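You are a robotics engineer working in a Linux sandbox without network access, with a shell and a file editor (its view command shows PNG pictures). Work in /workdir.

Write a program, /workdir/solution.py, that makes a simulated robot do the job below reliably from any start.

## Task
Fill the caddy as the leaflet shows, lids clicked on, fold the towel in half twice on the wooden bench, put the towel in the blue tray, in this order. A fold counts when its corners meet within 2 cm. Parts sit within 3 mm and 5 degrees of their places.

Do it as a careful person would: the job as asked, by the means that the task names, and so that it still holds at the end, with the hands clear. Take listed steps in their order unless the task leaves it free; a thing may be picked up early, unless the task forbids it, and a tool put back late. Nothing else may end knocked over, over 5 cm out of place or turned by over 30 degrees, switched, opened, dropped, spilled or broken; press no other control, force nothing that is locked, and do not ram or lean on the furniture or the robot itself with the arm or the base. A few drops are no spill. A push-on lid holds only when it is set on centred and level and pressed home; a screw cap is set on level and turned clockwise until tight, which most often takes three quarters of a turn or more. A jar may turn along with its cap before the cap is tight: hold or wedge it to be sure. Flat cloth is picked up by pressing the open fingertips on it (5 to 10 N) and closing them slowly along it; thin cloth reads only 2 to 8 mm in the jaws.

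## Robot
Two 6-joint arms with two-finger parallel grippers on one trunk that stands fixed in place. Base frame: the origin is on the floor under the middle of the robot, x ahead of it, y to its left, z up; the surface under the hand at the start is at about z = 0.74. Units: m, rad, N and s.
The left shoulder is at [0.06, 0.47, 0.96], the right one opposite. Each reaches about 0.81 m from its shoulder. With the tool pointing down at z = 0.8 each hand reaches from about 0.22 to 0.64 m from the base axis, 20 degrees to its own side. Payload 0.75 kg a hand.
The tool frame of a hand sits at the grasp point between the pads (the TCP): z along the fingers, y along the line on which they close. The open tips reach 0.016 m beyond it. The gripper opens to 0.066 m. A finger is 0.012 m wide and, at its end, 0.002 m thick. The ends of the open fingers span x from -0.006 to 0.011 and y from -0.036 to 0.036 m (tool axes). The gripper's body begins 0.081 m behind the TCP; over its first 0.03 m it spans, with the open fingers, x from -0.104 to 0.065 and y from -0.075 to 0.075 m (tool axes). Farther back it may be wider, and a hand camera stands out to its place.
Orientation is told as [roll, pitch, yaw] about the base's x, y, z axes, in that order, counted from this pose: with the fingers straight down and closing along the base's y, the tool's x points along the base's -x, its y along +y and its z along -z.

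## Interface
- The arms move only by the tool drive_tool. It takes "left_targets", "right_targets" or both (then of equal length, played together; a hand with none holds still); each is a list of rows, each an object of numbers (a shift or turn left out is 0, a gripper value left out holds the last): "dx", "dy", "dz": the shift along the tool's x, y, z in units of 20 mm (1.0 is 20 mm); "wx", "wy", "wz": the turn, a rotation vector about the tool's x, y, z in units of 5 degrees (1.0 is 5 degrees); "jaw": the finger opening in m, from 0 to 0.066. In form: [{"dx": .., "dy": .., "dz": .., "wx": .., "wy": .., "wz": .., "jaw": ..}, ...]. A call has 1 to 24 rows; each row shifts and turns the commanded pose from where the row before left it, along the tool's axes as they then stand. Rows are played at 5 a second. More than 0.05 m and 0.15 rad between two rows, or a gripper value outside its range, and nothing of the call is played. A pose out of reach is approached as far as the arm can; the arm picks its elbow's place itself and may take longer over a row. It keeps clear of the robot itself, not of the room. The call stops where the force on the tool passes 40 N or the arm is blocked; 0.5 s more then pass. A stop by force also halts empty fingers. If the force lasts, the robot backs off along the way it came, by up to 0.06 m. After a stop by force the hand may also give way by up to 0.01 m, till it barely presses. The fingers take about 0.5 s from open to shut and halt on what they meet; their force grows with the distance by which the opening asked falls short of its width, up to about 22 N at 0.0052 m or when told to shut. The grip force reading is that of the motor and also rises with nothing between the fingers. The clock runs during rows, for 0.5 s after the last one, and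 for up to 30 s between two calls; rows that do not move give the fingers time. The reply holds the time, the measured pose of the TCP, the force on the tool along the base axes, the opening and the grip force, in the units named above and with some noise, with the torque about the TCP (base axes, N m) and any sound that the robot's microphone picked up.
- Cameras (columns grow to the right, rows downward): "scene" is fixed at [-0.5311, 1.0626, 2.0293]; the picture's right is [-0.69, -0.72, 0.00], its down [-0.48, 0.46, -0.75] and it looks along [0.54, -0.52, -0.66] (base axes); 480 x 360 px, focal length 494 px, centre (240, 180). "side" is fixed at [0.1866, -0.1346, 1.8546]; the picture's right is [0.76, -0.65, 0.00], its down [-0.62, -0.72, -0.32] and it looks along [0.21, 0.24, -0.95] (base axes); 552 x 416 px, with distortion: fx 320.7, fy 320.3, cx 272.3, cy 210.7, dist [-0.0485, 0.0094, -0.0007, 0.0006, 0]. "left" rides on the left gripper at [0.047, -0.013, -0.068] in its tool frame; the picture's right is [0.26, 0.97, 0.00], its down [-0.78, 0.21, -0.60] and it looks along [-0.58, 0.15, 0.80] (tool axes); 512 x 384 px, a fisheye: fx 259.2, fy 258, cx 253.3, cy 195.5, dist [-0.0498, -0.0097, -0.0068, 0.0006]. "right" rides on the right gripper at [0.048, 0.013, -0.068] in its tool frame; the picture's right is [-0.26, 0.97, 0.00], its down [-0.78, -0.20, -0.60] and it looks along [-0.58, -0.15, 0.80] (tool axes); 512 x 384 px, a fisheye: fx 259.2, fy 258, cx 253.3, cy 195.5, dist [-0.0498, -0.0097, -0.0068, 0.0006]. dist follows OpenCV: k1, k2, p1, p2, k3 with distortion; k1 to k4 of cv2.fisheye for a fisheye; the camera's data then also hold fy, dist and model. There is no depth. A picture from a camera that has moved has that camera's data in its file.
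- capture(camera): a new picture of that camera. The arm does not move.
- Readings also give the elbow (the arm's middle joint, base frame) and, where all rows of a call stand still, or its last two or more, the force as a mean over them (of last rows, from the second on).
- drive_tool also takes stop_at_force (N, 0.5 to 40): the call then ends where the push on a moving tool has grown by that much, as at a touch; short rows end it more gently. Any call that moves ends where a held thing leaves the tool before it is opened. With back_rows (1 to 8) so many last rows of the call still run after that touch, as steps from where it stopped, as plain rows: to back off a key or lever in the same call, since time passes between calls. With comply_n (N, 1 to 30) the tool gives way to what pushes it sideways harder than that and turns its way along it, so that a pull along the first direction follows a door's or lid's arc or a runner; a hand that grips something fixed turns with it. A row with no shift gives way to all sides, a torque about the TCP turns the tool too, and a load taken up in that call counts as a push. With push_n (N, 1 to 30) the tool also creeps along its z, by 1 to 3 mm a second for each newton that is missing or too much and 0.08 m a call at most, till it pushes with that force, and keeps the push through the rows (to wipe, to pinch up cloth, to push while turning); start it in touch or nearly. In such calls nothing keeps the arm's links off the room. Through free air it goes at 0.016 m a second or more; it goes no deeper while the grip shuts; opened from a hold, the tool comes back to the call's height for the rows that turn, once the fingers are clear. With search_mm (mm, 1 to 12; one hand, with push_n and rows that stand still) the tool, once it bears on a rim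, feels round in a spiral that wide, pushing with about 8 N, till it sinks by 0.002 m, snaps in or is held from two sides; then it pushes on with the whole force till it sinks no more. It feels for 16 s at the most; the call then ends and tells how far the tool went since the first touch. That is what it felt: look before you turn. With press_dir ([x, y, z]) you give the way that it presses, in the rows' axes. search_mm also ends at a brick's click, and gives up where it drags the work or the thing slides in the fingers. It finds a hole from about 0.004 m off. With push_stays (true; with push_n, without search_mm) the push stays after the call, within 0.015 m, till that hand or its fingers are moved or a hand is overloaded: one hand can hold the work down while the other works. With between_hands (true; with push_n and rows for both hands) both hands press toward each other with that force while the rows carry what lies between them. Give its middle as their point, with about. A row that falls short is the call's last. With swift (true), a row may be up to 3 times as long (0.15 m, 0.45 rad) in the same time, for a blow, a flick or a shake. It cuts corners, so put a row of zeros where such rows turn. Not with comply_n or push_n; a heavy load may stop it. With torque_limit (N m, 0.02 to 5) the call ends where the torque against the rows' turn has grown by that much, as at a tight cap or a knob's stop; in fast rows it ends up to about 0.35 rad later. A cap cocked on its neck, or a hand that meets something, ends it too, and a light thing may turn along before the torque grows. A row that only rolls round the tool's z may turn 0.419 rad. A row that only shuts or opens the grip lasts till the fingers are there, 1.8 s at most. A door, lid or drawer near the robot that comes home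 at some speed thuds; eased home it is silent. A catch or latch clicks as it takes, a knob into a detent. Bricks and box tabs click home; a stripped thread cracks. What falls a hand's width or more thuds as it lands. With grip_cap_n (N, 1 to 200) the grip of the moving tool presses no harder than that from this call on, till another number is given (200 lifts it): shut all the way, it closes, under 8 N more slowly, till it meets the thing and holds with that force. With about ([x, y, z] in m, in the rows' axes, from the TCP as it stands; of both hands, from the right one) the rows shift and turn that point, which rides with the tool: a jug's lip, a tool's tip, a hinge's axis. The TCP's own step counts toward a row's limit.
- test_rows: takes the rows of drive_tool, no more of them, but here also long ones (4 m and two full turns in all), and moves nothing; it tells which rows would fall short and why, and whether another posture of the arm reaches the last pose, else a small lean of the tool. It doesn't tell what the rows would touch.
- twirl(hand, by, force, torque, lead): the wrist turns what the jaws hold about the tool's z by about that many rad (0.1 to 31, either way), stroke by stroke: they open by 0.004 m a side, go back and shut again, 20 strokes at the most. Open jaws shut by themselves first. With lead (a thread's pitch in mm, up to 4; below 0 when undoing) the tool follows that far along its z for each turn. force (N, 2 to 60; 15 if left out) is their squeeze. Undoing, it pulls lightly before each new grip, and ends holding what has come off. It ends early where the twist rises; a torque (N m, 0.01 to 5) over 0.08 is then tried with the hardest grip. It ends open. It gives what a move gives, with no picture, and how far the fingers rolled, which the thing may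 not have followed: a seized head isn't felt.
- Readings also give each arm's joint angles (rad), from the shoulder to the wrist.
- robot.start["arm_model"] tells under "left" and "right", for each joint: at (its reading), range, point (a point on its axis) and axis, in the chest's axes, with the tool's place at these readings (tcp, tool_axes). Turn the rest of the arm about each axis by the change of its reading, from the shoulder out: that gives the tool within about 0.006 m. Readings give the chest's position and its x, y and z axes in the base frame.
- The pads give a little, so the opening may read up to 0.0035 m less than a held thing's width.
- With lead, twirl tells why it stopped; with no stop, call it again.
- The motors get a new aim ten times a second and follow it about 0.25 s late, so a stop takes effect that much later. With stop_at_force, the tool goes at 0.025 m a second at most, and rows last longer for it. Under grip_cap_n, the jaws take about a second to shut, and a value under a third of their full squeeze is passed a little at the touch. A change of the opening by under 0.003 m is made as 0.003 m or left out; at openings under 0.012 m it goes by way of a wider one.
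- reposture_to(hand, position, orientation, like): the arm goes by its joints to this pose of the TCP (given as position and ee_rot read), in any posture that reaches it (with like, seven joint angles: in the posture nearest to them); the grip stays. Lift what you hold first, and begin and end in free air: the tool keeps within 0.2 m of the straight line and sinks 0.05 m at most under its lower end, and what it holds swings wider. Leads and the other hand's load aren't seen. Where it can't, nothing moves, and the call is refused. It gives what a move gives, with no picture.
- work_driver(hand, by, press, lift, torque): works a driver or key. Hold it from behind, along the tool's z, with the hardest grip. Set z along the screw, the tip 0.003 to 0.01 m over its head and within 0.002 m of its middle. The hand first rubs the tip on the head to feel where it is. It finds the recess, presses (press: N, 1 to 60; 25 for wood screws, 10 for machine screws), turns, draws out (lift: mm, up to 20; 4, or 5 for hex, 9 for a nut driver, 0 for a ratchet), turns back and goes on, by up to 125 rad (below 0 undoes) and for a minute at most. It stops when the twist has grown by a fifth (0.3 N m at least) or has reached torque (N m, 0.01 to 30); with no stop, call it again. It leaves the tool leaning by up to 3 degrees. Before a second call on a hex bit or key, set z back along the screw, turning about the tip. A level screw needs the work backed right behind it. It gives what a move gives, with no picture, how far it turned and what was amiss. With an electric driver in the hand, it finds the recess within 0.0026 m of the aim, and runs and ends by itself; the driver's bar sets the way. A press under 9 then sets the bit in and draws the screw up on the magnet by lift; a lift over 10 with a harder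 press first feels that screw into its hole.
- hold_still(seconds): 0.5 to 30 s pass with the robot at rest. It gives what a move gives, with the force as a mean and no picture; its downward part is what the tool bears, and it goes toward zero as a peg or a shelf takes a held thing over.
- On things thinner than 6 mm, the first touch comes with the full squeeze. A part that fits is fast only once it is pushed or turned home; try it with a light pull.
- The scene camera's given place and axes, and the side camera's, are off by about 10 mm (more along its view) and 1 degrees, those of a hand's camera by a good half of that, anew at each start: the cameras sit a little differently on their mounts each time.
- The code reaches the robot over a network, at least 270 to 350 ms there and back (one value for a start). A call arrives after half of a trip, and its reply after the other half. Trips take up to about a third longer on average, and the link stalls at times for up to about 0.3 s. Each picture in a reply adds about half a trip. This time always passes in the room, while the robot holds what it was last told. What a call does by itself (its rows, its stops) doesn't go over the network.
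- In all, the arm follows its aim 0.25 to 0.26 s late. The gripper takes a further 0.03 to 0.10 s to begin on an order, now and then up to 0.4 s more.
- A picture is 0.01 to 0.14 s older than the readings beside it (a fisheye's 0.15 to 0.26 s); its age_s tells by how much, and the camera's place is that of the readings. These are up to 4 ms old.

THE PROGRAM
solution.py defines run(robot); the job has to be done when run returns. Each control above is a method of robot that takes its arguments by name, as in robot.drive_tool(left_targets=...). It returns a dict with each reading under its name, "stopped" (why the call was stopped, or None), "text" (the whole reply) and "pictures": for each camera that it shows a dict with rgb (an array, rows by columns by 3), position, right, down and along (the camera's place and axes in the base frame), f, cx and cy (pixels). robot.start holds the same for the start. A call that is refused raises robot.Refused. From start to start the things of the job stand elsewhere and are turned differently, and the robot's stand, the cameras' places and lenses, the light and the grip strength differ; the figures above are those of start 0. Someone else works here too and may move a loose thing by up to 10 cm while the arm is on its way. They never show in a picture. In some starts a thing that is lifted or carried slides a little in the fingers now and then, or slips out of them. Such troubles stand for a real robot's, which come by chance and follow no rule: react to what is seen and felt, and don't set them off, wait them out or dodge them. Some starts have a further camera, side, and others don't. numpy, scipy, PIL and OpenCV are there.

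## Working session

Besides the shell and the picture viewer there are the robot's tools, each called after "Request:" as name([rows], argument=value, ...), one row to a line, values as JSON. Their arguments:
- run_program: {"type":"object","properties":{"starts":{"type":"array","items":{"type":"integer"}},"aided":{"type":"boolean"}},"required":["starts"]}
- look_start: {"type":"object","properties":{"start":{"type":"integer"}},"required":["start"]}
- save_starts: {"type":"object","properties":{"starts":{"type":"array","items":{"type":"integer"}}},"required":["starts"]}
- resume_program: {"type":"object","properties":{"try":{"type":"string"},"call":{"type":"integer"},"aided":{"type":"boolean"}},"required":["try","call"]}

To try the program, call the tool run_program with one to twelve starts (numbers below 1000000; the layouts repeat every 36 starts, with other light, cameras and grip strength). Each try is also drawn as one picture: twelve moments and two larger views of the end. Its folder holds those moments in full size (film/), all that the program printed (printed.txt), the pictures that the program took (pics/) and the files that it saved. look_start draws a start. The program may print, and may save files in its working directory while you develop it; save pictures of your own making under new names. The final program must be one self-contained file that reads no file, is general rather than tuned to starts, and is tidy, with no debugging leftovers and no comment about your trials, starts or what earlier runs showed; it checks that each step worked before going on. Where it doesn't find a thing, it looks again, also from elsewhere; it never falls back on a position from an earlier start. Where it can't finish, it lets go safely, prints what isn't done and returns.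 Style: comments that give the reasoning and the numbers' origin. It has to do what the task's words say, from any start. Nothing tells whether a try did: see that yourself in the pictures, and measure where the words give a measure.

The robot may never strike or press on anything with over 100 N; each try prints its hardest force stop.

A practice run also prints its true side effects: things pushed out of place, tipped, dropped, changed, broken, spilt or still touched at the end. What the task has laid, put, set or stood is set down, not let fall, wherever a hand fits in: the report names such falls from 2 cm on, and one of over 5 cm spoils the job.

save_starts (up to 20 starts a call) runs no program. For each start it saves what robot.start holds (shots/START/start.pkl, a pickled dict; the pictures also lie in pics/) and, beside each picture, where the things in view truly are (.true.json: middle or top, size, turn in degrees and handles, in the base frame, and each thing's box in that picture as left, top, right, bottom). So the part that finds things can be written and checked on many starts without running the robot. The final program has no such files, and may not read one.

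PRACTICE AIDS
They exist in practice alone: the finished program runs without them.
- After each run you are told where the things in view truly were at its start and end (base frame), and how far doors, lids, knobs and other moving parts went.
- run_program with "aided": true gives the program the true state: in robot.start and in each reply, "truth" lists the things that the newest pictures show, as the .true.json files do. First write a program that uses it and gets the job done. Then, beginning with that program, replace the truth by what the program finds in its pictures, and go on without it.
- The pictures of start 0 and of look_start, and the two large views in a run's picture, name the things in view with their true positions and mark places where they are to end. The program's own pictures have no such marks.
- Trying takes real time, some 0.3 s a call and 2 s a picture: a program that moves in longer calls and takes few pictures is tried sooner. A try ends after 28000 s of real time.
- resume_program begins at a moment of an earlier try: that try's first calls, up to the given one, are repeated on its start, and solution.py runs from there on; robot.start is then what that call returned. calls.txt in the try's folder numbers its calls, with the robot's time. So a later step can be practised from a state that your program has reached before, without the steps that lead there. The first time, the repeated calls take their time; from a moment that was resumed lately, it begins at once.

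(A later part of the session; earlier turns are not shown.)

```bash
cd /workdir; cat src/h_caddy.py
```

```text
# ---------------------------------------------------------------- room for the left hand

GRIP_POINT = np.array([0.003, 0, 0.008])    # the middle of the pads, in tool axes
# Boxes round the gripper's body (tool axes, mm): its rail, the bracket across it, the camera, the motor and wrist.
BODY = np.array([[[-30, -75, -111], [30, 75, -74]], [[-104, -30, -140], [65, 30, -81]],
                 [[35, -28, -95], [65, 3, -60]], [[-45, -45, -240], [45, 45, -111]]]) / 1000


def grip_pose(point, yaw, lean):
    axes = tool_axes(yaw, lean)
    return point - axes @ GRIP_POINT, axes


def yaw_of(axes):
    return angle_of(axes[:, 1]) - 90 * DEG


def hand_gap(points, opening):
    """How far these points (tool axes) are from the hand."""
    body = np.maximum(np.maximum(BODY[:, 0] - points[:, None], points[:, None] - BODY[:, 1]), 0)
    x, y, z = points[:, 0], np.abs(points[:, 1]) - opening / 2, points[:, 2]
    levels, *bounds = FINGER[::-1].T / 1000
    x0, x1, y0, y1 = (np.interp(z, levels, bound) for bound in bounds)
    finger = np.maximum([np.maximum(x0 - x, x - x1), np.maximum(y0 - y, y - y1), z - TIP], 0)
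    return np.minimum(np.linalg.norm(body, axis=2).min(1), np.linalg.norm(finger, axis=0))


def surfaces(things):
    return np.vstack([thing.world(thing.hull()) for thing in things])


def room(pose, opening, points, rise=0.0):
    """The least gap from the hand to these points or the bench, in this pose and on the way up from it."""
    position, axes = pose
    points = points[np.linalg.norm((points - position)[:, :2], axis=1) < 0.22] - position
    points = np.vstack([points - UP * z for z in np.arange(0, rise + 1e-6, 0.012)])
    lowest = position[2] + (BODY * axes[2]).min(1).sum(1).min()
    return hand_gap(points @ axes, opening).min(initial=lowest - BENCH_Z)


def reaches(arm, position, axes, spare=SPARE_REACH):
    """Whether the arm gets to this pose with its elbow up, its wrist well bent and no joint near its end."""
    if arm.spare_reach(position, axes) < spare:
        return False
    wrist = position - axes[:, 2] * arm.hand_length - arm.shoulder
    bearing = angle_of(wrist)
    joints, reached = arm.solve(position, axes, np.array([-bearing, 0.4, 1.4, 0, 1.2, wrap(yaw_of(axes) - bearing)]))
    return (reached and math.hypot(*wrist[:2]) > 0.13 and joints[4] > 0.2 and abs(joints[3]) < 1.1
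            and (arm.limits[2:, 0] + 0.12 < joints[2:]).all() and (joints[2:] < arm.limits[2:, 1] - 0.12).all()
            and not arm.meets_body(joints))


def best_yaw(arm, point, lean, usual, opening, points, rise, spare=SPARE_REACH):
    """The most room that the hand can have at this point, up to 10 mm, and the yaw nearest the usual one for it."""
    best = -1.0, None
    for aside in sorted(range(-170, 181, 10), key=abs):
        if best[0] >= 0.010 - abs(aside) * 2e-5:
            break
        position, axes = grip_pose(point, usual + aside * DEG, lean)
        merit = min(room((position, axes), opening, points, rise), 0.010) - abs(aside) * 2e-5
        if merit > best[0] and reaches(arm, position + UP * rise, axes, spare - 0.01) and reaches(arm, position, axes, spare):
            best = merit, usual + aside * DEG
    return best


def way_over(arm, pose, points, below):
    """Poses that lead up and across to over this one, clear of the points. The load hangs so far below the TCP."""
    (start, first), (end, last) = arm.goal, pose
    # The wrist cannot roll past the way that points back at the shoulder, so it turns the other way round.
    bearings = [angle_of(position - arm.shoulder) for position in (start, end)]
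    yaws = [bearing + wrap(yaw_of(axes) - bearing) for bearing, axes in zip(bearings, (first, last))]
    tilts = [turn_of(about_z(-yaw) @ axes @ TOOL_DOWN) for yaw, axes in zip(yaws, (first, last))]
    way = []
    for t in np.linspace(0, 1, 9):
        axes = about_z(yaws[0] + (yaws[1] - yaws[0]) * t) @ turn(tilts[0] + (tilts[1] - tilts[0]) * t) @ TOOL_DOWN
        way.append((start + (end - start) * t, axes))
    under = np.any([np.linalg.norm((points - position)[:, :2], axis=1) < 0.06 for position, _ in way], 0)
    level = min(max(start[2], end[2], points[under, 2].max(initial=BENCH_Z) + below + 0.018), 1.06)
    while level < 1.05 and min(room((at_height(position, level), axes), OPEN, points) for position, axes in way) < 0.015:
        level += 0.015
    poses = []
    for position, axes in way:
        position = at_height(position, level)
        while arm.spare_reach(position, axes) < 0.002:      # higher up the arm reaches less far
            position = position - unit((position - arm.shoulder) * [1, 1, 0]) * 0.003
        poses.append((position, axes))
    return poses


# ---------------------------------------------------------------- what goes where

class Item:
    """A step of the leaflet: the part, the hole that it goes to, and how it is held and set."""

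    def __init__(self, name, outline, colour, hole, grip, rise=0.0, entry=Caddy.TOP - Caddy.FLOOR):
        self.part = Part(name, outline, colour)
        self.place = Caddy.HOLES[hole] + UP * rise    # its foot when home, in the caddy's axes
        self.grip = grip        # the pads hold it this far over its foot
        self.entry = entry      # it starts to enter the hole, or to go over the neck, this far from home
        self.is_lid = rise > 0
        self.wide, self.loose = 2 * self.part.radius + 0.018, 2 * self.part.radius + 0.007    # to take it, to let it go
        self.rise = self.part.height - grip + 0.025     # so much higher, the fingertips are clear of it
        self.home = False

    def fills(self, opening):
        return -0.004 < opening - 2 * self.part.radius < 0.002     # the pads give a little


def leaflet_steps():
    """As the leaflet shows them, with the label in front: bottles at the back, shakers, then red and blue lids."""
    return ([Item('syrup bottle', BOTTLE, 'orange', 0, 0.062), Item('oil bottle', BOTTLE, 'yellow', 1, 0.062),
             Item('sugar shaker', SHAKER, 'white', 2, 0.040), Item('cocoa shaker', SHAKER, 'brown', 3, 0.040)]
            + [Item('bottle lid', BOTTLE_LID, 'red', hole, 0.020, 0.0893, 0.0112) for hole in (0, 1)]
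            + [Item('shaker lid', SHAKER_LID, 'blue', hole, 0.0115, 0.0561, 0.008) for hole in (2, 3)])


def label_share(view, caddy, others):
    """How much of the caddy's front is white where the label belongs; None if the view doesn't show that."""
    points = caddy.world([[-caddy.HALF, y, z] for y in np.linspace(-0.04, 0.04, 15) for z in (0.012, 0.017, 0.022)])
    eye = view.camera.position
    pixels = view.camera.project(points)
    shown = (sample(view.clear, pixels, cv2.BORDER_CONSTANT) > 0.99) & unblocked(points, eye, others, 0.003)
    if caddy.local(eye)[0] > -caddy.HALF or np.linalg.norm(pixels[21] - pixels[23]) < 2.0 or shown.mean() < 0.4:
        return None
    # The sides lie in shadow, so it is told by its want of colour and not by its brightness.
    return np.mean(sample(view.tint[..., 0], pixels[shown]) < 0.06)


# ---------------------------------------------------------------- filling the caddy

# The left hand's lookouts over the parts: place, yaw and lean. All are above the leaflet's ridge.
PART_LOOKOUTS = [((0.54, 0.46, 1.04), 0, 20), ((0.46, 0.50, 1.03), 0, 0), ((0.28, 0.46, 1.03), 0, 0)]
MORE_LOOKOUTS = [((0.40, 0.32, 1.03), 40, 0), ((0.56, 0.34, 1.04), 30, 15), ((0.55, 0.58, 1.04), -30, 15),
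                 ((0.38, 0.60, 1.03), -30, 0)]
# Leans for a grip, best first, and the reach to be spared with each. The farthest parts need the last ones.
LEANS = ([(lean * DEG, SPARE_REACH) for lean in (15, 20, 25, 10, 30, 35, 5, 0, 40, 45, 50)]
         + [(lean * DEG, 0.004) for lean in (35, 40, 45, 50, 55, 60)])
UPRIGHT = (0.012, 0.012, 1e-4)      # how far a standing part may seem to be tilted, by the camera's error (rad)
PARTS_AREA = np.array([0.54, 0.42, BENCH_Z]), (0.36, 0.30)     # the bench's left half: middle and half sizes


class Astray(Trouble):
    """Something isn't where it was last seen: a new look may help."""


class Filler:
    """The left hand's work on the caddy, and what it knows of the things there."""

    def __init__(self, rig):
        self.rig, self.arm, self.items = rig, rig.left, leaflet_steps()
        self.caddy = self.leaflet = None
        self.oriented = False               # whether the caddy's front is known
        self.loose = {}                     # item -> its part where it stands on the bench
        self.item = self.held = None        # what is in the hand, and its part in the tool's axes

    # -------- the things

    def things(self, but=None):
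        return [*filter(None, [self.caddy, self.leaflet]), *(part for item, part in self.loose.items() if item is not but)]

    @property
    def load(self):
        """The held part where it now is."""
        return self.held.at(self.arm.position + self.arm.axes @ self.held.foot, self.arm.axes @ self.held.axes)

    @load.setter
    def load(self, part):
        self.held = part.at((part.foot - self.arm.position) @ self.arm.axes, self.arm.axes.T @ part.axes)

    def look_out(self, lookouts):
        views = []
        for place, yaw, lean in lookouts:
            self.move((np.array(place), tool_axes(yaw * DEG, lean * DEG)), rest=2)
            self.rig.robot.tag='parts'  #D
            views.append(self.rig.look(self.arm))
            if self.item:
                views[-1].hide(surfaces([self.load]))
        return views

    def find_all(self, views):
        """Looks for the caddy and the loose parts in these views. True if all of them are there."""
        middle, slack = PARTS_AREA
        guess = either(self.caddy, FilledCaddy(Caddy(middle), [])).at(middle - AHEAD * 0.1)
        caddy = find_block(views, guess, (0.26, 0.24), 42 * DEG)
        if caddy is None:
            return False
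        self.caddy, self.loose = caddy, {}
        wanted = [item for item in self.items if not item.home and item is not self.item]
        # White is the least telling paint, so the sugar comes after all that has a white label.
        for item in sorted(wanted, key=lambda item: (item.is_lid, item.part.colour == 'white')):
            part = find_part(views, item.part, self.things(), middle, slack)
            if part:
                self.loose[item] = part
        return len(self.loose) == len(wanted)

    def look_over(self, views=()):
        """Finds everything anew, from above."""
        self.rise()
        views = [*views, *self.look_out(PART_LOOKOUTS)]
        if not self.find_all(views):
            self.find_all(views + self.look_out(MORE_LOOKOUTS))
        for t in self.things(): tell(self.rig,'found',t,0,self.rig.robot.truth)  #D

    def find_front(self):
        """Turns the caddy's axes so that the label is in front, looking at one side after the other."""
        if self.caddy is None:
            raise Astray('the caddy is nowhere to be seen')
        for quarter in (0, 2, 1, 3):
            bearing = angle_of(self.caddy.axes[:, 0]) + quarter * 90 * DEG
            caddy, share = self.caddy.at(self.caddy.foot, about_z(bearing)), None
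            for aslant in (0, 45, -45, 60, -60):
                yaw, back = bearing + aslant * DEG, 0.05 + abs(aslant) / 900
                pose = grip_pose(at_height(caddy.world([-caddy.HALF, 0, 0]) - along(yaw) * back, 0.93), yaw, 10 * DEG)
                if share is None and reaches(self.arm, *pose) and room(pose, OPEN, surfaces(self.things())) > 0.02:
                    self.travel(pose)
                    self.rig.robot.tag='label'  #D
                    view, others = self.rig.look(self.arm), list(self.loose.values())
                    found, agrees = fit(view, caddy, others, (0.004, 0.004, 0.002), (0.01, 0.01, 0.02))
                    share = label_share(view, found, others) if agrees > 0.55 else None
                    print('label',quarter,aslant,agrees,share)  #D
            if either(share, 0.0) > 0.4:
                self.caddy, self.oriented = caddy, True
                return
        raise Astray("the caddy's label is nowhere to be seen")

    # -------- moving

    def move(self, *poses, **options):
        self.follow(self.arm.path(*poses, **options))

    def follow(self, rows, free=True):
        arm, item = self.arm, self.item
        done = self.rig.play({arm: rows}, free)
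        if item and not item.fills(arm.opening):
            show(self.rig,arm,'LOST')  #D
            self.item = self.held = None
            self.rig.grip([arm], [item.wide] * 3)
            raise Astray(f'the {item.part.name} slipped out of the fingers')
        if not done and 'out of reach' not in self.rig.text:
            raise Astray('the left hand met something')

    def travel(self, pose, jaw=None):
        below = -(self.arm.axes @ self.held.foot)[2] if self.item else TIP
        poses = way_over(self.arm, pose, surfaces(self.things()), below)
        self.move(*poses, pose, step=0.03, jaw=jaw, rest=2)

    def rise(self):
        """Goes straight up, over everything on the bench."""
        position, axes = self.arm.goal
        if position[2] < 1.0:
            self.move(way_over(self.arm, (at_height(position, 1.02), axes), np.zeros((0, 3)), 0)[-1], rest=0)

    def sink(self, pose, heights):
        """Comes down to so high over the pose, step by step.

        A joint that turns back sticks for 2 to 4 mm, but steps that all go down bring the miss under 1 mm.
        """
        for height in heights:
            for _ in range(3):
                self.move((pose[0] + UP * height, pose[1]), step=0.012)
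                if self.arm.position[2] < pose[0][2] + height * 1.2 + 0.0018:
                    break

    def press(self, pose, height, push=0.0):
        """Takes the load down to so high over the pose, where it may meet something. Returns how high it stays."""
        end = pose[0] + UP * height, pose[1]
        self.follow(self.arm.path(end, step=0.005, rest=0) + [(*end, 0.0, push)] * (2 if push else 1), free=False)
        print('   press',round(height,4),push,((self.load.foot-pose[0]-pose[1]@self.held.foot)*1000).round(1),self.arm.force,self.arm.opening)  #D
        return (self.load.foot - pose[0] - pose[1] @ self.held.foot)[2]

    def holding_over(self, foot, yaw):
        """The pose with this yaw in which the held part stands upright on that foot."""
        axes = tool_axes(yaw, self.lean)
        axes = turn(np.cross(axes @ self.held.axes[:, 2], UP)) @ axes
        return foot - axes @ self.held.foot, axes

    @property
    def lean(self):
        return math.asin(-self.held.axes[0, 2])

    # -------- taking a part

    def set_yaw(self, item, lean):
        """Room and yaw for setting the item in. The camera is best on the caddy's front side, over the low shakers."""
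        point = self.caddy.world(item.place) + UP * item.grip
        others = [thing for thing in self.things(item) if thing is not self.caddy] + self.caddy.pieces()
        others = [thing for thing in others if np.linalg.norm((thing.foot - point)[:2]) > 0.01]     # but the lid's vessel
        return best_yaw(self.arm, point, lean, angle_of(self.caddy.axes[:, 0]), item.loose, surfaces(others), 0.06)

    def plan_grip(self, item):
        """Yaw and lean for taking the item, and whether it can go into the caddy in that grip."""
        arm, point, points = self.arm, self.loose[item].world(UP * item.grip), surfaces(self.things(item))
        plans = []
        for lean, spare in LEANS:
            gap, yaw = best_yaw(arm, point, lean, angle_of(point - arm.shoulder), item.wide, points, item.rise, spare)
            if yaw is None:
                continue
            gap -= abs(lean - LEANS[0][0]) * 0.003
            strain = max(0.0, SPARE_REACH - arm.spare_reach(*grip_pose(point, yaw, lean)))
            plans.append((0.4 * (gap - strain / 5), yaw, lean, False))      # a second grip has to win some room
            if gap > 0.003 and lean < 36 * DEG:
                plans.append((min(gap, self.set_yaw(item, lean)[0] + 0.003), yaw, lean, True))
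                if plans[-1][0] > 0.008:
                    break
        if not plans:
            raise Trouble(f'the {item.part.name} is out of reach')
        return max(plans)[1:]

    def pick_up(self, item, yaw, lean):
        part, others = self.loose[item], self.things(item)
        above = grip_pose(part.foot + UP * (item.grip + item.rise), yaw, lean)
        self.travel(above, item.wide)
        self.rig.robot.tag='above'  #D
        view = self.rig.look(self.arm)
        part, agrees = max((fit(view, part, others, (slack, slack, 0.003), UPRIGHT) for slack in (0.004, 0.008)),
                           key=lambda pair: pair[1])
        tell(self.rig,'above',part,agrees)  #D
        if agrees < 0.58:   # two thirds or more of a part's edges show where it is, half at most where it isn't
            raise Astray(f'the {part.name} has moved')
        for heights in ((0.012, 0.005, 0.0), (0.025, 0.012, 0.005, 0.0), (0.025, 0.012, 0.005, 0.0)):
            self.sink(grip_pose(part.foot + UP * item.grip, yaw, lean), heights)
            self.rig.robot.tag='at'  #D
            part, agrees = fit(self.rig.look(self.arm), part, others, (0.002, 0.002, 0.0015), UPRIGHT)
            tell(self.rig,'at',part,agrees)  #D
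            if agrees < 0.5:
                raise Astray(f'the {part.name} has moved')
            self.load = part
            miss = self.held.world(UP * item.grip) - GRIP_POINT
            print('   grip miss',(miss*1000).round(1))  #D
            if (np.abs(miss) < [0.002, 0.0035, 0.0028]).all():
                break
        else:
            raise Astray(f'the fingers do not get round the {part.name}')
        self.rig.grip([self.arm], [item.loose - 0.003, 0, 0, 0])
        self.item, self.held = item, self.held.at(self.held.foot - [0, miss[1], 0])     # the pads centre it
        del self.loose[item]
        self.move((self.arm.goal[0] + UP * 0.02, None), step=0.01)

    def release(self):
        item, self.item, self.held = self.item, None, None
        self.rig.grip([self.arm], [item.loose] * 3)
        self.move((self.arm.goal[0] + UP * item.rise, None), step=0.015)

    def see_load(self, view):
        """Measures how the part sits in the fingers: it may have slid down or swung between the pads."""
        arm = self.arm
        fits = [fit(view, self.load, [], (0.002 * size, 0.0005, 0.003 * size), (0.012, 0.04 * size, 1e-4), arm.axes,
                    arm.position + arm.axes @ GRIP_POINT) for size in (1, 3)]
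        part, agrees = fits[1] if fits[1][1] > fits[0][1] + 0.08 else fits[0]
        tell(self.rig,'held',part,agrees); before=self.held  #D
        if agrees > 0.45:
            self.load = part
        print('    slid',((self.held.foot-before.foot)*1000).round(1),round(self.lean/DEG,1),[round(f[1],2) for f in fits])  #D

    def put_down(self):
        """Stands the held part on the nearest free spot of the bench that is within easy reach."""
        arm, item, points = self.arm, self.item, surfaces(self.things())
        # The towel lies right of y = 0.31; the bench's left edge is 0.65 m from its middle.
        spots = np.mgrid[0.32:0.66:0.02, 0.35:self.rig.bench[1] + 0.60:0.02, BENCH_Z:1].reshape(3, -1).T
        gaps = np.array([np.linalg.norm((points - spot)[:, :2], axis=1).min() for spot in spots])
        for spot in spots[np.argsort(np.linalg.norm(spots - self.load.foot, axis=1) + 8 * np.maximum(0.055 - gaps, 0))]:
            gap, yaw = best_yaw(arm, spot + UP * item.grip, self.lean, angle_of(spot - arm.shoulder), item.wide, points, 0.06)
            if gap > 0.006:
                break
        else:
            raise Trouble(f'there is no room to put the {item.part.name} down')
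        self.travel(self.holding_over(spot + UP * 0.03, yaw))
        self.rig.robot.tag='park'  #D
        self.see_load(self.rig.look(arm))
        pose = self.holding_over(spot, yaw)
        self.sink(pose, (0.016, 0.010))
        for height in (0.004, 0.0, -0.004, -0.008):     # the bench's height is known to some 5 mm only
            if self.press(pose, height) > height + 0.0025:
                break
        self.loose[item] = item.part.at(at_height(self.load.foot, BENCH_Z))
        self.press(pose, (self.load.foot - spot)[2])
        self.release()

    # -------- setting it in

    def sight(self, slack):
        """Where the held part's foot belongs. One picture shows both, so the camera's own error drops out."""
        item, view = self.item, self.rig.look(self.arm)
        self.see_load(view)
        others = [self.load, *self.loose.values()]
        caddy, whole = fit(view, self.caddy, others, slack, (0.012, 0.012, 0.025))
        tell(self.rig,'caddy',caddy,whole)  #D
        # The parts have a millimetre of play in their holes, so the one thing that takes the load is fitted alone.
        place = caddy.world(item.place)
        base, *rest = sorted(caddy.pieces(), key=lambda thing: np.linalg.norm((thing.foot - place)[:2]))
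        swing = 1e-4 if item.is_lid else 0.01
        found, agrees = fit(view, base, rest + others, (0.001,) * 3, (0.008, 0.008, swing), pivot=place)
        tell(self.rig,'vessel',found,agrees)  #D
        if whole < 0.42 or max(whole, agrees) < 0.56:      # in the wrong place, half of the edges agree at most
            raise Astray('the caddy has moved')
        print('   off',((self.load.foot-place)*1000).round(1),'place',place)  #D
        return caddy, found.world(base.local(place)) if agrees > 0.5 else place

    def enter(self, place, yaw, aside):
        """Starts the part into its hole or over its neck. Returns the pose in which it is home, or None if it catches."""
        item = self.item
        # The arm gives outward when it presses, so an aim 1 mm inward is the middle of what goes in.
        aim = place - unit((place - self.arm.shoulder) * [1, 1, 0]) * 0.001 + aside
        pose = self.holding_over(aim, yaw)
        for _ in range(3):
            self.sink(pose, item.entry + np.array([0.009, 0.006, 0.003]))
            print('   gate',((self.load.foot-aim-UP*item.entry)*1000).round(1))  #D
            if np.linalg.norm((self.load.foot - aim)[:2]) < 0.0012:
                break
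        depth = min(0.005, item.entry / 2)
        self.press(pose, item.entry - 0.001)
        return pose if self.press(pose, item.entry - depth) < item.entry - depth / 2 else None

    def push_home(self, pose):
        """True once a lid has clicked, which takes 6 to 16 N, or a vessel stands on its hole's floor."""
        if not self.item.is_lid:
            self.press(pose, 0.005)
            for push in (2, 6):
                if self.press(pose, 0.0, push) < 0.003:
                    return True
            # Close to its own body the robot holds the hand back. What is well in its hole slides home by itself.
            return self.arm.force[2] < 6 and self.press(pose, 0.0) < 0.010
        for push in (4, 10, 16, 22):
            if 'snap' not in self.rig.text:
                self.press(pose, 0.0, push)
        return 'snap' in self.rig.text

    def check_home(self, item, place):
        self.rig.robot.tag='after'  #D
        part, agrees = fit(self.rig.look(self.arm), item.part.at(place), self.things(), (0.004, 0.004, 0.003), UPRIGHT)
        tell(self.rig,'after',part,agrees)  #D
        if agrees < 0.45:
            raise Astray(f'the {part.name} has not stayed in its place')
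        item.home = True
        self.caddy.inside = self.caddy.inside + [item.part.at(item.place)]

    def set_in(self):
        item = self.item
        gap, yaw = self.set_yaw(item, self.lean)
        print('set',gap,yaw and np.degrees(yaw))  #D
        if gap < 0.001:
            return self.put_down()
        # The first look is from over everything in the caddy, in case that has been moved.
        self.caddy = self.caddy.at(at_height(self.caddy.foot, BENCH_Z))
        place = self.caddy.world(item.place)
        level = max(place[2] + item.entry + 0.035, surfaces([self.caddy])[:, 2].max() + 0.018)
        self.travel(self.holding_over(at_height(place, level), yaw))
        self.rig.robot.tag='over'  #D
        caddy, place = self.sight((0.006, 0.006, 0.003))
        self.caddy = caddy.at(caddy.foot, about_z(angle_of(caddy.axes[:, 0])))
        for attempt in range(6):
            self.sink(self.holding_over(place + UP * item.entry, yaw), (0.022, 0.013))
            caddy, place = self.sight((0.004, 0.004, 0.002))
            # A picture tells little of the distance, so the height stays as first seen.
            self.caddy = caddy.at(at_height(caddy.foot, self.caddy.foot[2]), about_z(angle_of(caddy.axes[:, 0])))
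            pose = self.enter(place, yaw, along(attempt * 2.4) * 0.0012 * (attempt > 1))
            if pose and self.push_home(pose):
                self.press(pose, (self.load.foot - place)[2])   # eases off, so that the hand doesn't jerk on opening
                self.release()
                return self.check_home(item, place)
            print('CAUGHT')  #D
            self.follow(self.arm.path((self.arm.goal[0] + UP * (item.entry + 0.01 - (self.load.foot - place)[2]), None),
                                      step=0.008), free=False)
        self.put_down()

    # -------- the whole step

    def keep_trying(self, step, done):
        """Repeats the step until it is done, looking everything over whenever something has gone astray."""
        trouble = None
        for _ in range(8):
            try:
                if trouble:
                    self.look_over()
                    trouble = None
                step()
            except Astray as error:
                print('ASTRAY',error)  #D
                trouble = error
            if done():
                return
        raise either(trouble, Trouble('a part does not go home'))

    def bring(self, item):
        if self.item is None:
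            if item not in self.loose:
                raise Astray(f'the {item.part.name} is nowhere to be seen')
            yaw, lean, direct = self.plan_grip(item)
            print('plan',item.part.name,self.loose[item].foot,round(yaw/DEG),round(lean/DEG),direct,self.rig.robot.last['t'])  #D
            self.pick_up(item, yaw, lean)
            if not direct:
                return self.put_down()
        self.set_in()

    def get_bearings(self, views):
        """Finds the leaflet, the caddy and the parts, and which way round the caddy stands."""
        self.leaflet = find_block(views, Leaflet(self.rig.bench + [0.2, 0.02, 0]), (0.15, 0.2), 21 * DEG)
        self.look_over(views[::2])
        self.keep_trying(self.find_front, lambda: self.oriented)

    def fill(self):
        self.get_bearings(survey(self.rig))
        for item in self.items:
            self.keep_trying(lambda: self.bring(item), lambda: item.home)
        self.rise()
```

```bash
cd /workdir; ls src dev; wc -l src/*.py; cat src/i_run.py; cat src/f_cloth.py
```

```text
dev:
__pycache__
aid.py
build.py
c1.py
c2.py
cache
cal_0.pkl
cal_108.pkl
cal_36.pkl
cal_72.pkl
cam.py
cams005.pkl
cams_start.pkl
cl.py
cs.py
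dl.py
e1.py
e2.py
ed.py
ep.py
f1.py
f2.py
fake.py
fit0.py
g1.py
g2.py
g3.py
g4.py
h1.py
h2.py
h_caddy_old.py
hv.py
k1.py
k2.py
k3.pkl
k3.py
k4.py
kin.py
lay.py
lib0.py
m1.py
o.sh
o0
o1
p1.py
paints.pkl
pk.py
plot.py
pp.py
ps.sh
q1.py
q10.py
q11.py
q12.py
q13.py
q14.py
q15.py
q16.py
q17.py
q18.py
q2.py
q20.py
q21.py
q22.py
q23.py
q24.py
q25.py
q3.py
q4.py
q5.py
q6.py
q7.py
q8.py
q9.py
queue.json
replay.py
res.py
rl.py
rp.py
sheet.py
sol_all.py
sol_flip.py
sol_mid.py
sol_one.py
sol_parts.py
sol_peel.py
sol_pin.py
sol_probe.py
sol_probe2.py
sol_rel.py
sol_stat.py
sol_towel.py
sol_tr.py
src_v1
src_v2
src_v3
t1.py
t2.py
t3.py
t4.py
t5.py
tr.py
tv.py
v1.py
v2.py
v3.py
var.py
w1.py
w2.py
w3.py
w4.py
x.py

src:
a_base.py
b_calib.py
c_shapes.py
d_find.py
e_clothsee.py
f_cloth.py
g_towel.py
h_caddy.py
i_run.py
   515 src/a_base.py
   107 src/b_calib.py
   261 src/c_shapes.py
    70 src/d_find.py
   126 src/e_clothsee.py
    65 src/f_cloth.py
   283 src/g_towel.py
   507 src/h_caddy.py
    36 src/i_run.py
  1970 total


# ---------------------------------------------------------------- the job

def let_go(rig, filler):
    """Sets down what the hands hold and takes them up, clear of the work."""
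    try:
        if filler.item:
            filler.put_down()
        arms = [arm for arm in rig.arms if arm.jaw < 0.001 and not filler.item]     # shut on the towel
        if arms:
            rig.play({arm: arm.path(holding(arm, at_height(arm.goal[0], BENCH_Z + 0.035), arm.goal[1]), step=0.012)
                      for arm in arms}, free=False)
            release_cloth(rig, arms)
        rig.play({arm: arm.path(holding(arm, at_height(arm.goal[0], max(arm.goal[0][2], 0.95)), arm.goal[1]), step=0.015)
                  for arm in rig.arms})
    except (Trouble, rig.robot.Refused) as trouble:
        print(f'The hands could not be cleared: {trouble}.')


def run(robot):
    rig = Rig(robot)
    filler = Filler(rig)
    undone = ['filling the caddy', 'the first fold', 'the second fold', 'putting the towel in the tray']
    try:
        filler.fill()
        undone.pop(0)
        strip, tray = first_fold(rig, filler.caddy)
        undone.pop(0)
        packet = second_fold(rig, strip, tray)
        undone.pop(0)
        put_in_tray(rig, packet, tray)
        print('Done: the caddy is filled and the folded towel lies in the tray.')
    except (Trouble, robot.Refused) as trouble:
        print(f"Stopped, as {trouble}. Not done: {', '.join(undone)}.")
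        let_go(rig, filler)


# ---------------------------------------------------------------- handling cloth

AHEAD, LEFT = np.eye(3)[:2]


def tips_at(point, axes):
    """The pose that has the fingertips at this point."""
    return point - axes[:, 2] * TIP, axes


def holding(arm, tips, axes):
    """The pose that has the fingertips at this point, leaned as little as the arm's reach allows."""
    return tips_at(tips, arm.leaned(tips + UP * TIP, axes))


def holds_cloth(*arms):
    return all(arm.opening > 0.0008 for arm in arms)    # a layer reads 1 mm


def carry_cloth(rig, paths):
    if not rig.play(paths):
        raise Trouble('an arm was stopped while it carried the towel')
    if not holds_cloth(*paths):
        raise Trouble('the towel slipped out of the fingers')


def release_cloth(rig, arms, opening=0.024):
    """Opens a little, so that the fingers don't spread the cloth, and draws them out along their length."""
    rig.grip(arms, [opening] * 3)
    rig.play({arm: arm.path((arm.goal[0] - arm.goal[1][:, 2] * 0.06, None), step=0.012, rest=0) for arm in arms})


def pinch(rig, arms, pose, width, push):
    """Presses the open fingertips down with so many newtons and shuts them slowly.

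    pose(arm, height, jaw) is the hand's pose with the tips that far over the bench and that far apart.
    True if every hand has cloth after a short lift; else they let go.
    """
    def sink(height, step):
        return {arm: arm.path(pose(arm, height, width), step=step, jaw=width) for arm in arms}

    def row(arm, jaw, force):
        return *pose(arm, ground[arm], jaw), jaw, force

    ground = dict.fromkeys(arms, 0.0)
    if (rig.play(sink(0.02, 0.015)) and rig.play(sink(0.016, 0.01))
            and rig.play({arm: rows[:-1] + [row(arm, width, push / 2)] * 2 for arm, rows in sink(0, 0.005).items()},
                         free=False)):
        # The cloth's thickness and the height's error are now in the reading: push on from there.
        ground = {arm: arm.position[2] - arm.goal[0][2] for arm in arms}
        rig.play({arm: [row(arm, width, push)] for arm in arms}, free=False)
        jaws = [*np.arange(width - 0.0035, 0, -0.0035), 0, 0, 0]    # smaller steps than 3 mm are left out
        for _ in range(3):      # cloth that shifts between the pads can stop the call
            if rig.play({arm: [row(arm, jaw, push) for jaw in jaws] for arm in arms}, free=False):
                break
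            jaws = [jaw for jaw in jaws if jaw < max(arm.opening for arm in arms)] + [0]
        rig.play({arm: [row(arm, 0, push / 2)] + arm.path(pose(arm, ground[arm] + 0.02, 0), step=0.007) for arm in arms})
        print('pinched',[arm.opening for arm in arms])  #D
        if holds_cloth(*arms):
            return True
        rig.play({arm: arm.path(pose(arm, 0.008, 0), step=0.01) for arm in arms})
    release_cloth(rig, arms)
    return False
```

```bash
cd /workdir; cat src/g_towel.py
```

```text
# ---------------------------------------------------------------- folding the towel

TRIES = 3
PACKET = np.array([0.16, 0.225])    # the towel folded twice; the second fold's loop takes up some length
INSET = {'left': 0.032, 'right': 0.026}     # from a hand to the towel's end; the left one keeps off the caddy
TO_CORNER = np.array([0.136, 0.034])    # from the tips to the corner that trails from them (the pleat takes 24 mm)
# The right fingertips' way for the second fold, counted from its end: towards the hem, along the crease and up
# (mm), then the hand's turn and lean (degrees). It stays within half the crease's length of the crease's middle,
# so the lying half is never tugged, and swings out over the hem, so the corners trail and aren't tucked under.
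SWING = [(45, -300, 160, -70, 0), (75, -250, 165, -35, 0), (100, -215, 155, -10, 0), (120, -175, 135, 10, 5),
         (125, -128, 115, 30, 10), (115, -87, 90, 45, 15), (94, -47, 68, 60, 20)]
# Two stops on its last stretch: the pose, where the trailing corner lies then in a fold that comes out true
# (mm from the lying corner, as measured), and what share of a miss along each side the hand makes up for.
SWING_STOPS = [((60, -18, 45, 73, 22), (51, -60), (0.0, 0.35)), ((28, -4, 32, 82, 25), (28, -27), (0.9, 0.9))]


def find_towel_and_tray(rig):
    """The spread towel lies in the middle of the bench and the tray on its right, give or take 0.15 m."""
    for shift in ((0, 0, 0), (0.03, 0.06, 0.05), (0, -0.05, 0.08)):
        views = survey(rig, shift)
        towel = find_patch(views, cloth_evidence, Patch(rig.bench + [-0.08, 0, 0.002], 0, TOWEL), 0.14, 15 * DEG)
        tray = find_patch(views[1::2], tray_evidence,
                          Patch(at_height(rig.bench - [0.14, 0.365, 0], TRAY_RIM), 0, TRAY), 0.16, 30 * DEG)
        if towel and tray:
            return towel, tray
    raise Trouble(f"the {'tray' if towel else 'towel'} is nowhere to be seen")


def find_from_above(rig, what, evidence, guess, slack):
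    """Finds a patch with the right hand's camera, from ever higher up. Returns it and the view."""
    right = rig.right
    for height, wider in ((0.93, 0.0), (1.0, 0.06), (1.07, 0.12)):
        # From beside its near half, the camera sees it between and behind the fingers.
        rig.move(right, holding(right, at_height(guess.middle - AHEAD * 0.05, height), TOOL_DOWN), jaw=OPEN, rest=2)
        rig.robot.tag=what  #D
        view = rig.look(right)
        patch = find_patch([view], evidence, guess, slack + wider, (12 + 150 * wider) * DEG)
        if patch:
            return patch, view
    raise Trouble(f'the {what} is nowhere to be seen')


def crease_axes(arm, bearing):
    """The fingers close along the towel's short side; the left hand leans away from the caddy beside it."""
    return tool_axes(bearing - 90 * DEG, 15 * DEG if arm.side > 0 else 0.0, bearing + 90 * DEG)


def pinch_midline(rig, towel):
    """Takes the towel halfway along both short sides. Returns the two points, or None."""
    ahead, across = towel.ways
    points = {arm: towel.middle + across * arm.side * (TOWEL[1] / 2 - INSET[arm.name]) for arm in rig.arms}
    axes = {arm: crease_axes(arm, towel.bearing) for arm in rig.arms}
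    width = 0.040   # the pleat is then deep enough to hold
    # From high up a hand sees both long edges; from low down it sees to the millimetre where it is on the checks.
    # The hands turn by way of straight ahead, as the other way round ends at the wrist's stop.
    rig.play({arm: arm.path(*(holding(arm, at_height(points[arm], 0.97), facing)
                              for facing in (TOOL_DOWN, tool_axes(towel.bearing - 90 * DEG))), rest=2)
              for arm in rig.arms})
    rig.robot.tag='high'  #D
    high = {arm: rig.look(arm) for arm in rig.arms}
    there = find_patch(list(high.values()), cloth_evidence, towel, 0.06, 3 * DEG)
    if there is None or np.linalg.norm(there.middle - towel.middle) > 0.025:     # it has been moved
        return None
    middles = {arm: halfway(high[arm], points[arm], ahead, TOWEL[0]) for arm in rig.arms}
    if all(middle is None for middle in middles.values()):
        return None
    points = {arm: either(middles[arm], points[arm]) for arm in rig.arms}
    rig.play({arm: arm.path(holding(arm, at_height(points[arm], 0.815), axes[arm]), jaw=width, rest=2)
              for arm in rig.arms})
    rig.robot.tag='low'  #D
    for arm in rig.arms:
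        low, outward, inset = rig.look(arm), across * arm.side, INSET[arm.name]
        point = either(same_spot(high[arm], points[arm], low), points[arm])
        points[arm] = point + outward * (either(cloth_end(low, point, outward, inset, 0.02), inset) - inset)
    points[rig.right] += ahead * RIGHT_BIAS
    taken = pinch(rig, rig.arms, lambda arm, height, _: tips_at(at_height(points[arm], BENCH_Z + height), axes[arm]),
                  width, 9.0)
    return points if taken else None
RIGHT_BIAS = 0.004


def crease_place(towel, tray, caddy):
    """The middle of the first fold: level with the tray, no nearer than the hands can lean, and with
    room for a finger between the towel's ends and the tray and the caddy, as far as these leave any."""
    right = tray.grid(0.01)[..., 1].max() + 0.03 + TOWEL[1] / 2
    left = surfaces([caddy])[:, 1].min() - 0.02 - TOWEL[1] / 2
    y = np.clip(towel.middle[1], right, left) if right < left else max(0.4 * left + 0.6 * right, right - 0.012)
    return np.array([np.clip(tray.middle[0] - 0.09, 0.31, 0.375), y, BENCH_Z])


def first_fold(rig, caddy):
    """Lifts the towel by its midline, so that the halves hang together, and lays it down with the crease nearest.

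    Both hands keep their hold. Returns where their tips are and the tray.
    """
    for _ in range(TRIES):
        towel, tray = find_towel_and_tray(rig)
        log_towel(rig,'start')  #D
        points = pinch_midline(rig, towel)
        if points:
            break
        rig.play({arm: arm.path(holding(arm, at_height(arm.goal[0], 0.97), TOOL_DOWN)) for arm in rig.arms})
    else:
        raise Trouble('the towel cannot be picked up')
    half = np.linalg.norm(points[rig.left] - points[rig.right]) / 2 - 0.002     # a little slack
    ends = {arm: crease_place(towel, tray, caddy) + LEFT * arm.side * half for arm in rig.arms}

    def pose(arm, back, height, lean=0.0):
        # The left hand, which lets go first, leans so that its pleat falls away from the cloth.
        lean *= DEG if arm is rig.left else 0
        return holding(arm, ends[arm] + [back, 0, height], turn(-LEFT * lean) @ crease_axes(arm, 0.0))

    # It hangs 0.14 m from the tips.
    carry_cloth(rig, {arm: arm.path(holding(arm, at_height(points[arm], 0.905), crease_axes(arm, towel.bearing)),
                                    step=0.015, rest=0) for arm in rig.arms})
    carry_cloth(rig, {arm: arm.path(pose(arm, 0.20, 0.17), step=0.015, rest=6) for arm in rig.arms})
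    # The hem first meets the bench at a shallow angle, so that both layers trail the same way;
    # then the hands sink no faster than they draw, which keeps the cloth from piling up.
    paths = {}
    for arm in rig.arms:
        stops = [arm.goal, pose(arm, 0.11, 0.115), pose(arm, 0.05, 0.045, 10), pose(arm, 0, 0.012, 25)]
        rows = [row for a, b, count in zip(stops, stops[1:], (8, 11, 5)) for row in between(a, b, count, 0.0)]
        paths[arm] = rows + rows[-1:] * 5
    carry_cloth(rig, paths)
    log_towel(rig,'fold 1')  #D
    return ends, tray


def draw_aside(rig, ends, tray):
    """Draws the folded towel along until the right hand can reach its left end, where the left hand then lets go.

    The right end rises clear of the tray. Returns where the left hand held it.
    """
    left, right = rig.arms
    span = np.linalg.norm(ends[left] - ends[right])
    # The second fold comes half a span from the left hand, and wants room for a tilted hand beside the tray.
    y = min(ends[left][1], tray.grid(0.01)[..., 1].max() + 0.08 + span / 2, 0.085)
    count = max(8, int((ends[left][1] - y) / 0.012))
    paths = {left: [], right: []}
    for share in np.arange(1, count + 1) / count:
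        point, height = ends[left] + LEFT * (y - ends[left][1]) * share, 0.012 + 0.098 * min(1, 2 * share)
        apart = math.sqrt(span ** 2 - height ** 2) - 0.11 * height      # the crease sags, so it spans less
        paths[left].append((*holding(left, point + UP * 0.012, left.goal[1]), 0.0))
        paths[right].append((*holding(right, point + [0, -apart, height], crease_axes(right, 0.0)), 0.0))
    carry_cloth(rig, paths)
    release_cloth(rig, [left])
    return point


def watch_corner(rig, held):
    """Puts the left hand where it sees the hem and leaves room for the right one.

    Returns the lying half's outer corner and the bearing of its short side.
    """
    left = rig.left
    rig.move(left, holding(left, held + [0.03, 0.07, 0.16], tool_axes(-45 * DEG)), jaw=OPEN, rest=0)
    for offset, slack in (((0.075, 0.14, 0.195), 0.05), ((0.04, 0.14, 0.23), 0.12)):
        rig.move(left, holding(left, held + offset, tool_axes(0, 20 * DEG, -90 * DEG)), rest=2)
        rig.robot.tag='static'  #D
        view = rig.look(left)
        corner = cloth_corner(view, held + [TO_CORNER[0], 0.02, 0], 0.0, slack)
        if corner is not None:
            near, far = (cloth_end(view, corner - LEFT * back, AHEAD, 0.0, 0.045) for back in (0.02, 0.13))
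            bearing = 0.0 if near is None or far is None else math.atan2(far - near, 0.11)
            return either(cloth_corner(view, corner, bearing, 0.01), corner), bearing
    raise Trouble("the towel's corner is nowhere to be seen")


def second_fold(rig, held):
    """The right hand, which still has the crease, brings its end over onto the other, watched by the left one.

    Returns the folded towel and whether its corners were seen to meet.
    """
    left, right = rig.arms
    corner, bearing = watch_corner(rig, held)
    C=log_towel(rig,'drawn'); print('seen static',((corner-C[2:].mean(0))[:2]*1000).round(),'bearing %.1f'%(bearing/DEG))  #D
    ways = about_z(bearing).T[:2]
    lying = Patch(corner - PACKET / 2 @ ways, bearing, PACKET)

    def pose(ahead, across, height, yaw, lean):
        tips = at_height(corner + (np.array([ahead, across]) / 1000 - TO_CORNER + shift) @ ways, BENCH_Z + height / 1000)
        return holding(right, tips, tool_axes(bearing + yaw * DEG, lean * DEG, bearing + (yaw - 90) * DEG))

    def swing(*stops, step=0.012):
        carry_cloth(rig, {right: right.path(*(pose(*stop) for stop in stops), step=step)})

    stops = SWING
    for _ in range(TRIES):
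        shift = np.zeros(2)
        for stop, expected, share in SWING_STOPS:
            swing(*stops, stop)
            stops, expected = [], np.array(expected) / 1000
            C=log_towel(rig,'p4' if share[0]==0 else 'p5')  #D
            # The top half turns by twice the angle by which the fold is still askew.
            seen = cloth_corner(rig.look(left), corner + expected @ ways, bearing - stop[0] / 200, 0.06, lying)
            miss = None if seen is None else ways @ (seen - corner) - expected
            if miss is not None:
                # Drawn towards the robot, the corner also swings to the left, by 0.6 of that.
                made_up = miss * share
                shift += np.clip([-made_up[0], -made_up[1] - 0.6 * made_up[0]], (-0.015, -0.008), (0.015, 0.025))
            print('seen',seen is not None and (((seen-C[:2].mean(0))[:2]*1000).round(),(miss*1000).round()),(shift*1000).round())  #D
        # Cloth cannot be pushed back, and a wrinkle in the hem drops out only when it is lifted again.
        true = miss is not None and abs(miss[0]) < 0.022 and -0.03 < miss[1] + 0.6 * miss[0] < 0.018
        if true or _ == TRIES - 1:
            break
        stops = SWING[:1:-1] + SWING[1:]
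    # The tips stay high until they are there, or they would drag the lying half along.
    swing((0, 0, 28, 90, 25), (0, 0, 15, 90, 25), step=0.008)
    release_cloth(rig, [right])
    rig.robot.tag='laid'  #D
    outer = cloth_corner(rig.look(left), corner, bearing, 0.04)
    print('seen outer',outer is not None and ((outer-corner)[:2]*1000).round(),true)  #D
    rig.move(left, (np.array([0.36, 0.30, 1.0]), TOOL_DOWN))
    return lying, true and outer is not None and np.linalg.norm(outer - corner) < 0.02


def scoop_loop(rig, packet, tray, depth):
    """Takes the folded towel by the loop of its second fold, which holds all four layers together.

    The hand is tilted, so that the lower tip gets under the loop. It takes no more than the loop, as the upper
    tip would otherwise gather more of the top layers than the lower one of the bottom, and shift the corners.
    Returns the point held and the tilt, or None.
    """
    right, width, gap = rig.right, 0.036, 0.010
    ahead, across = packet.ways
    point = packet.middle - across * PACKET[1] / 2
    rig.move(right, holding(right, at_height(point, BENCH_Z + 0.08), tool_axes(packet.bearing)), rest=2)
    rig.robot.tag='hover'  #D
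    end = cloth_end(rig.look(right), at_height(point, BENCH_Z + 0.014), -across, 0.0)   # widest at half its height
    if end is None:
        return None
    point = at_height(point - across * end, BENCH_Z)
    # At the rim's height the lower finger stands out by 14 mm, and 1 mm more for each degree of tilt.
    room = (point - tray.middle) @ tray.ways[1] - TRAY[1] / 2 - gap - 0.008
    tilt = np.clip((room - 0.014) / 0.001, 0, 30) * DEG
    axes = right.leaned(point + across * depth + UP * TIP, tool_axes(packet.bearing, tilt, packet.bearing + 90 * DEG), ahead)
    print('scoop room',room,tilt/DEG,end)  #D

    def pose(_, height, jaw):   # the lower tip slides along the bench while the upper one comes down
        lower = point + across * (depth - (gap + depth) * jaw / width) + UP * height
        return tips_at(lower + axes[:, 1] * jaw / 2, axes)

    rig.move(right, pose(right, 0.04, width), step=0.02, jaw=width)
    return (point + across * depth, tilt) if pinch(rig, [right], pose, width, 6.0) else None


def put_in_tray(rig, packet, tray):
    """Draws the towel over the tray's rim by its last fold. Hanging free, its layers would fan out."""
    right = rig.right
    for depth in (0.017, 0.021, 0.025, 0.030):
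        tray, _ = find_from_above(rig, 'tray', tray_evidence, tray, 0.11)
        packet, view = find_from_above(rig, 'folded towel', cloth_evidence, packet, 0.05)
        if depth==0.017: log_towel(rig,'fold 2')  #D
        across = packet.ways[1]
        open_end = packet.middle + across * either(cloth_end(view, packet.middle, across, PACKET[1] / 2), PACKET[1] / 2)
        taken = scoop_loop(rig, packet, tray, depth)
        if taken:
            break
    else:
        raise Trouble('the folded towel cannot be picked up')
    held, tilt = taken
    print('four jaw',right.opening)  #D
    line = tray.middle + tray.ways[0] * np.clip((held - tray.middle) @ tray.ways[0], -0.025, 0.025)

    def tips(point, z, bearing=tray.bearing, tilt=tilt):
        return holding(right, at_height(point, z), tool_axes(bearing, tilt, bearing + 90 * DEG))

    # The open end has to drop in 10 mm clear of the left wall, which is 0.103 m from the middle.
    end = 0.103 - 0.010 - (open_end - held) @ across
    carry_cloth(rig, {right: right.path(tips(held - across * 0.015, 0.79, packet.bearing),
                                        tips(held - across * 0.06, 0.84, packet.bearing),
                                        tips(line + tray.ways[1] * 0.02, 0.84),
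                                        tips(line + tray.ways[1] * end, TRAY_FLOOR + 0.04), step=0.012)})
    log_towel(rig,'across')  #D
    # The towel is a little longer than the tray is wide, so the loop is set down inside the right wall.
    rig.move(right, tips(line - tray.ways[1] * 0.078, TRAY_FLOOR + 0.022, tilt=5 * DEG), step=0.008)
    release_cloth(rig, [right], 0.02)
    tray, view = find_from_above(rig, 'tray', tray_or_cloth_evidence, tray, 0.02)
    log_towel(rig,'in tray')  #D
    if not lies_in(view, tray):
        raise Trouble("the towel doesn't lie wholly in the tray")
```

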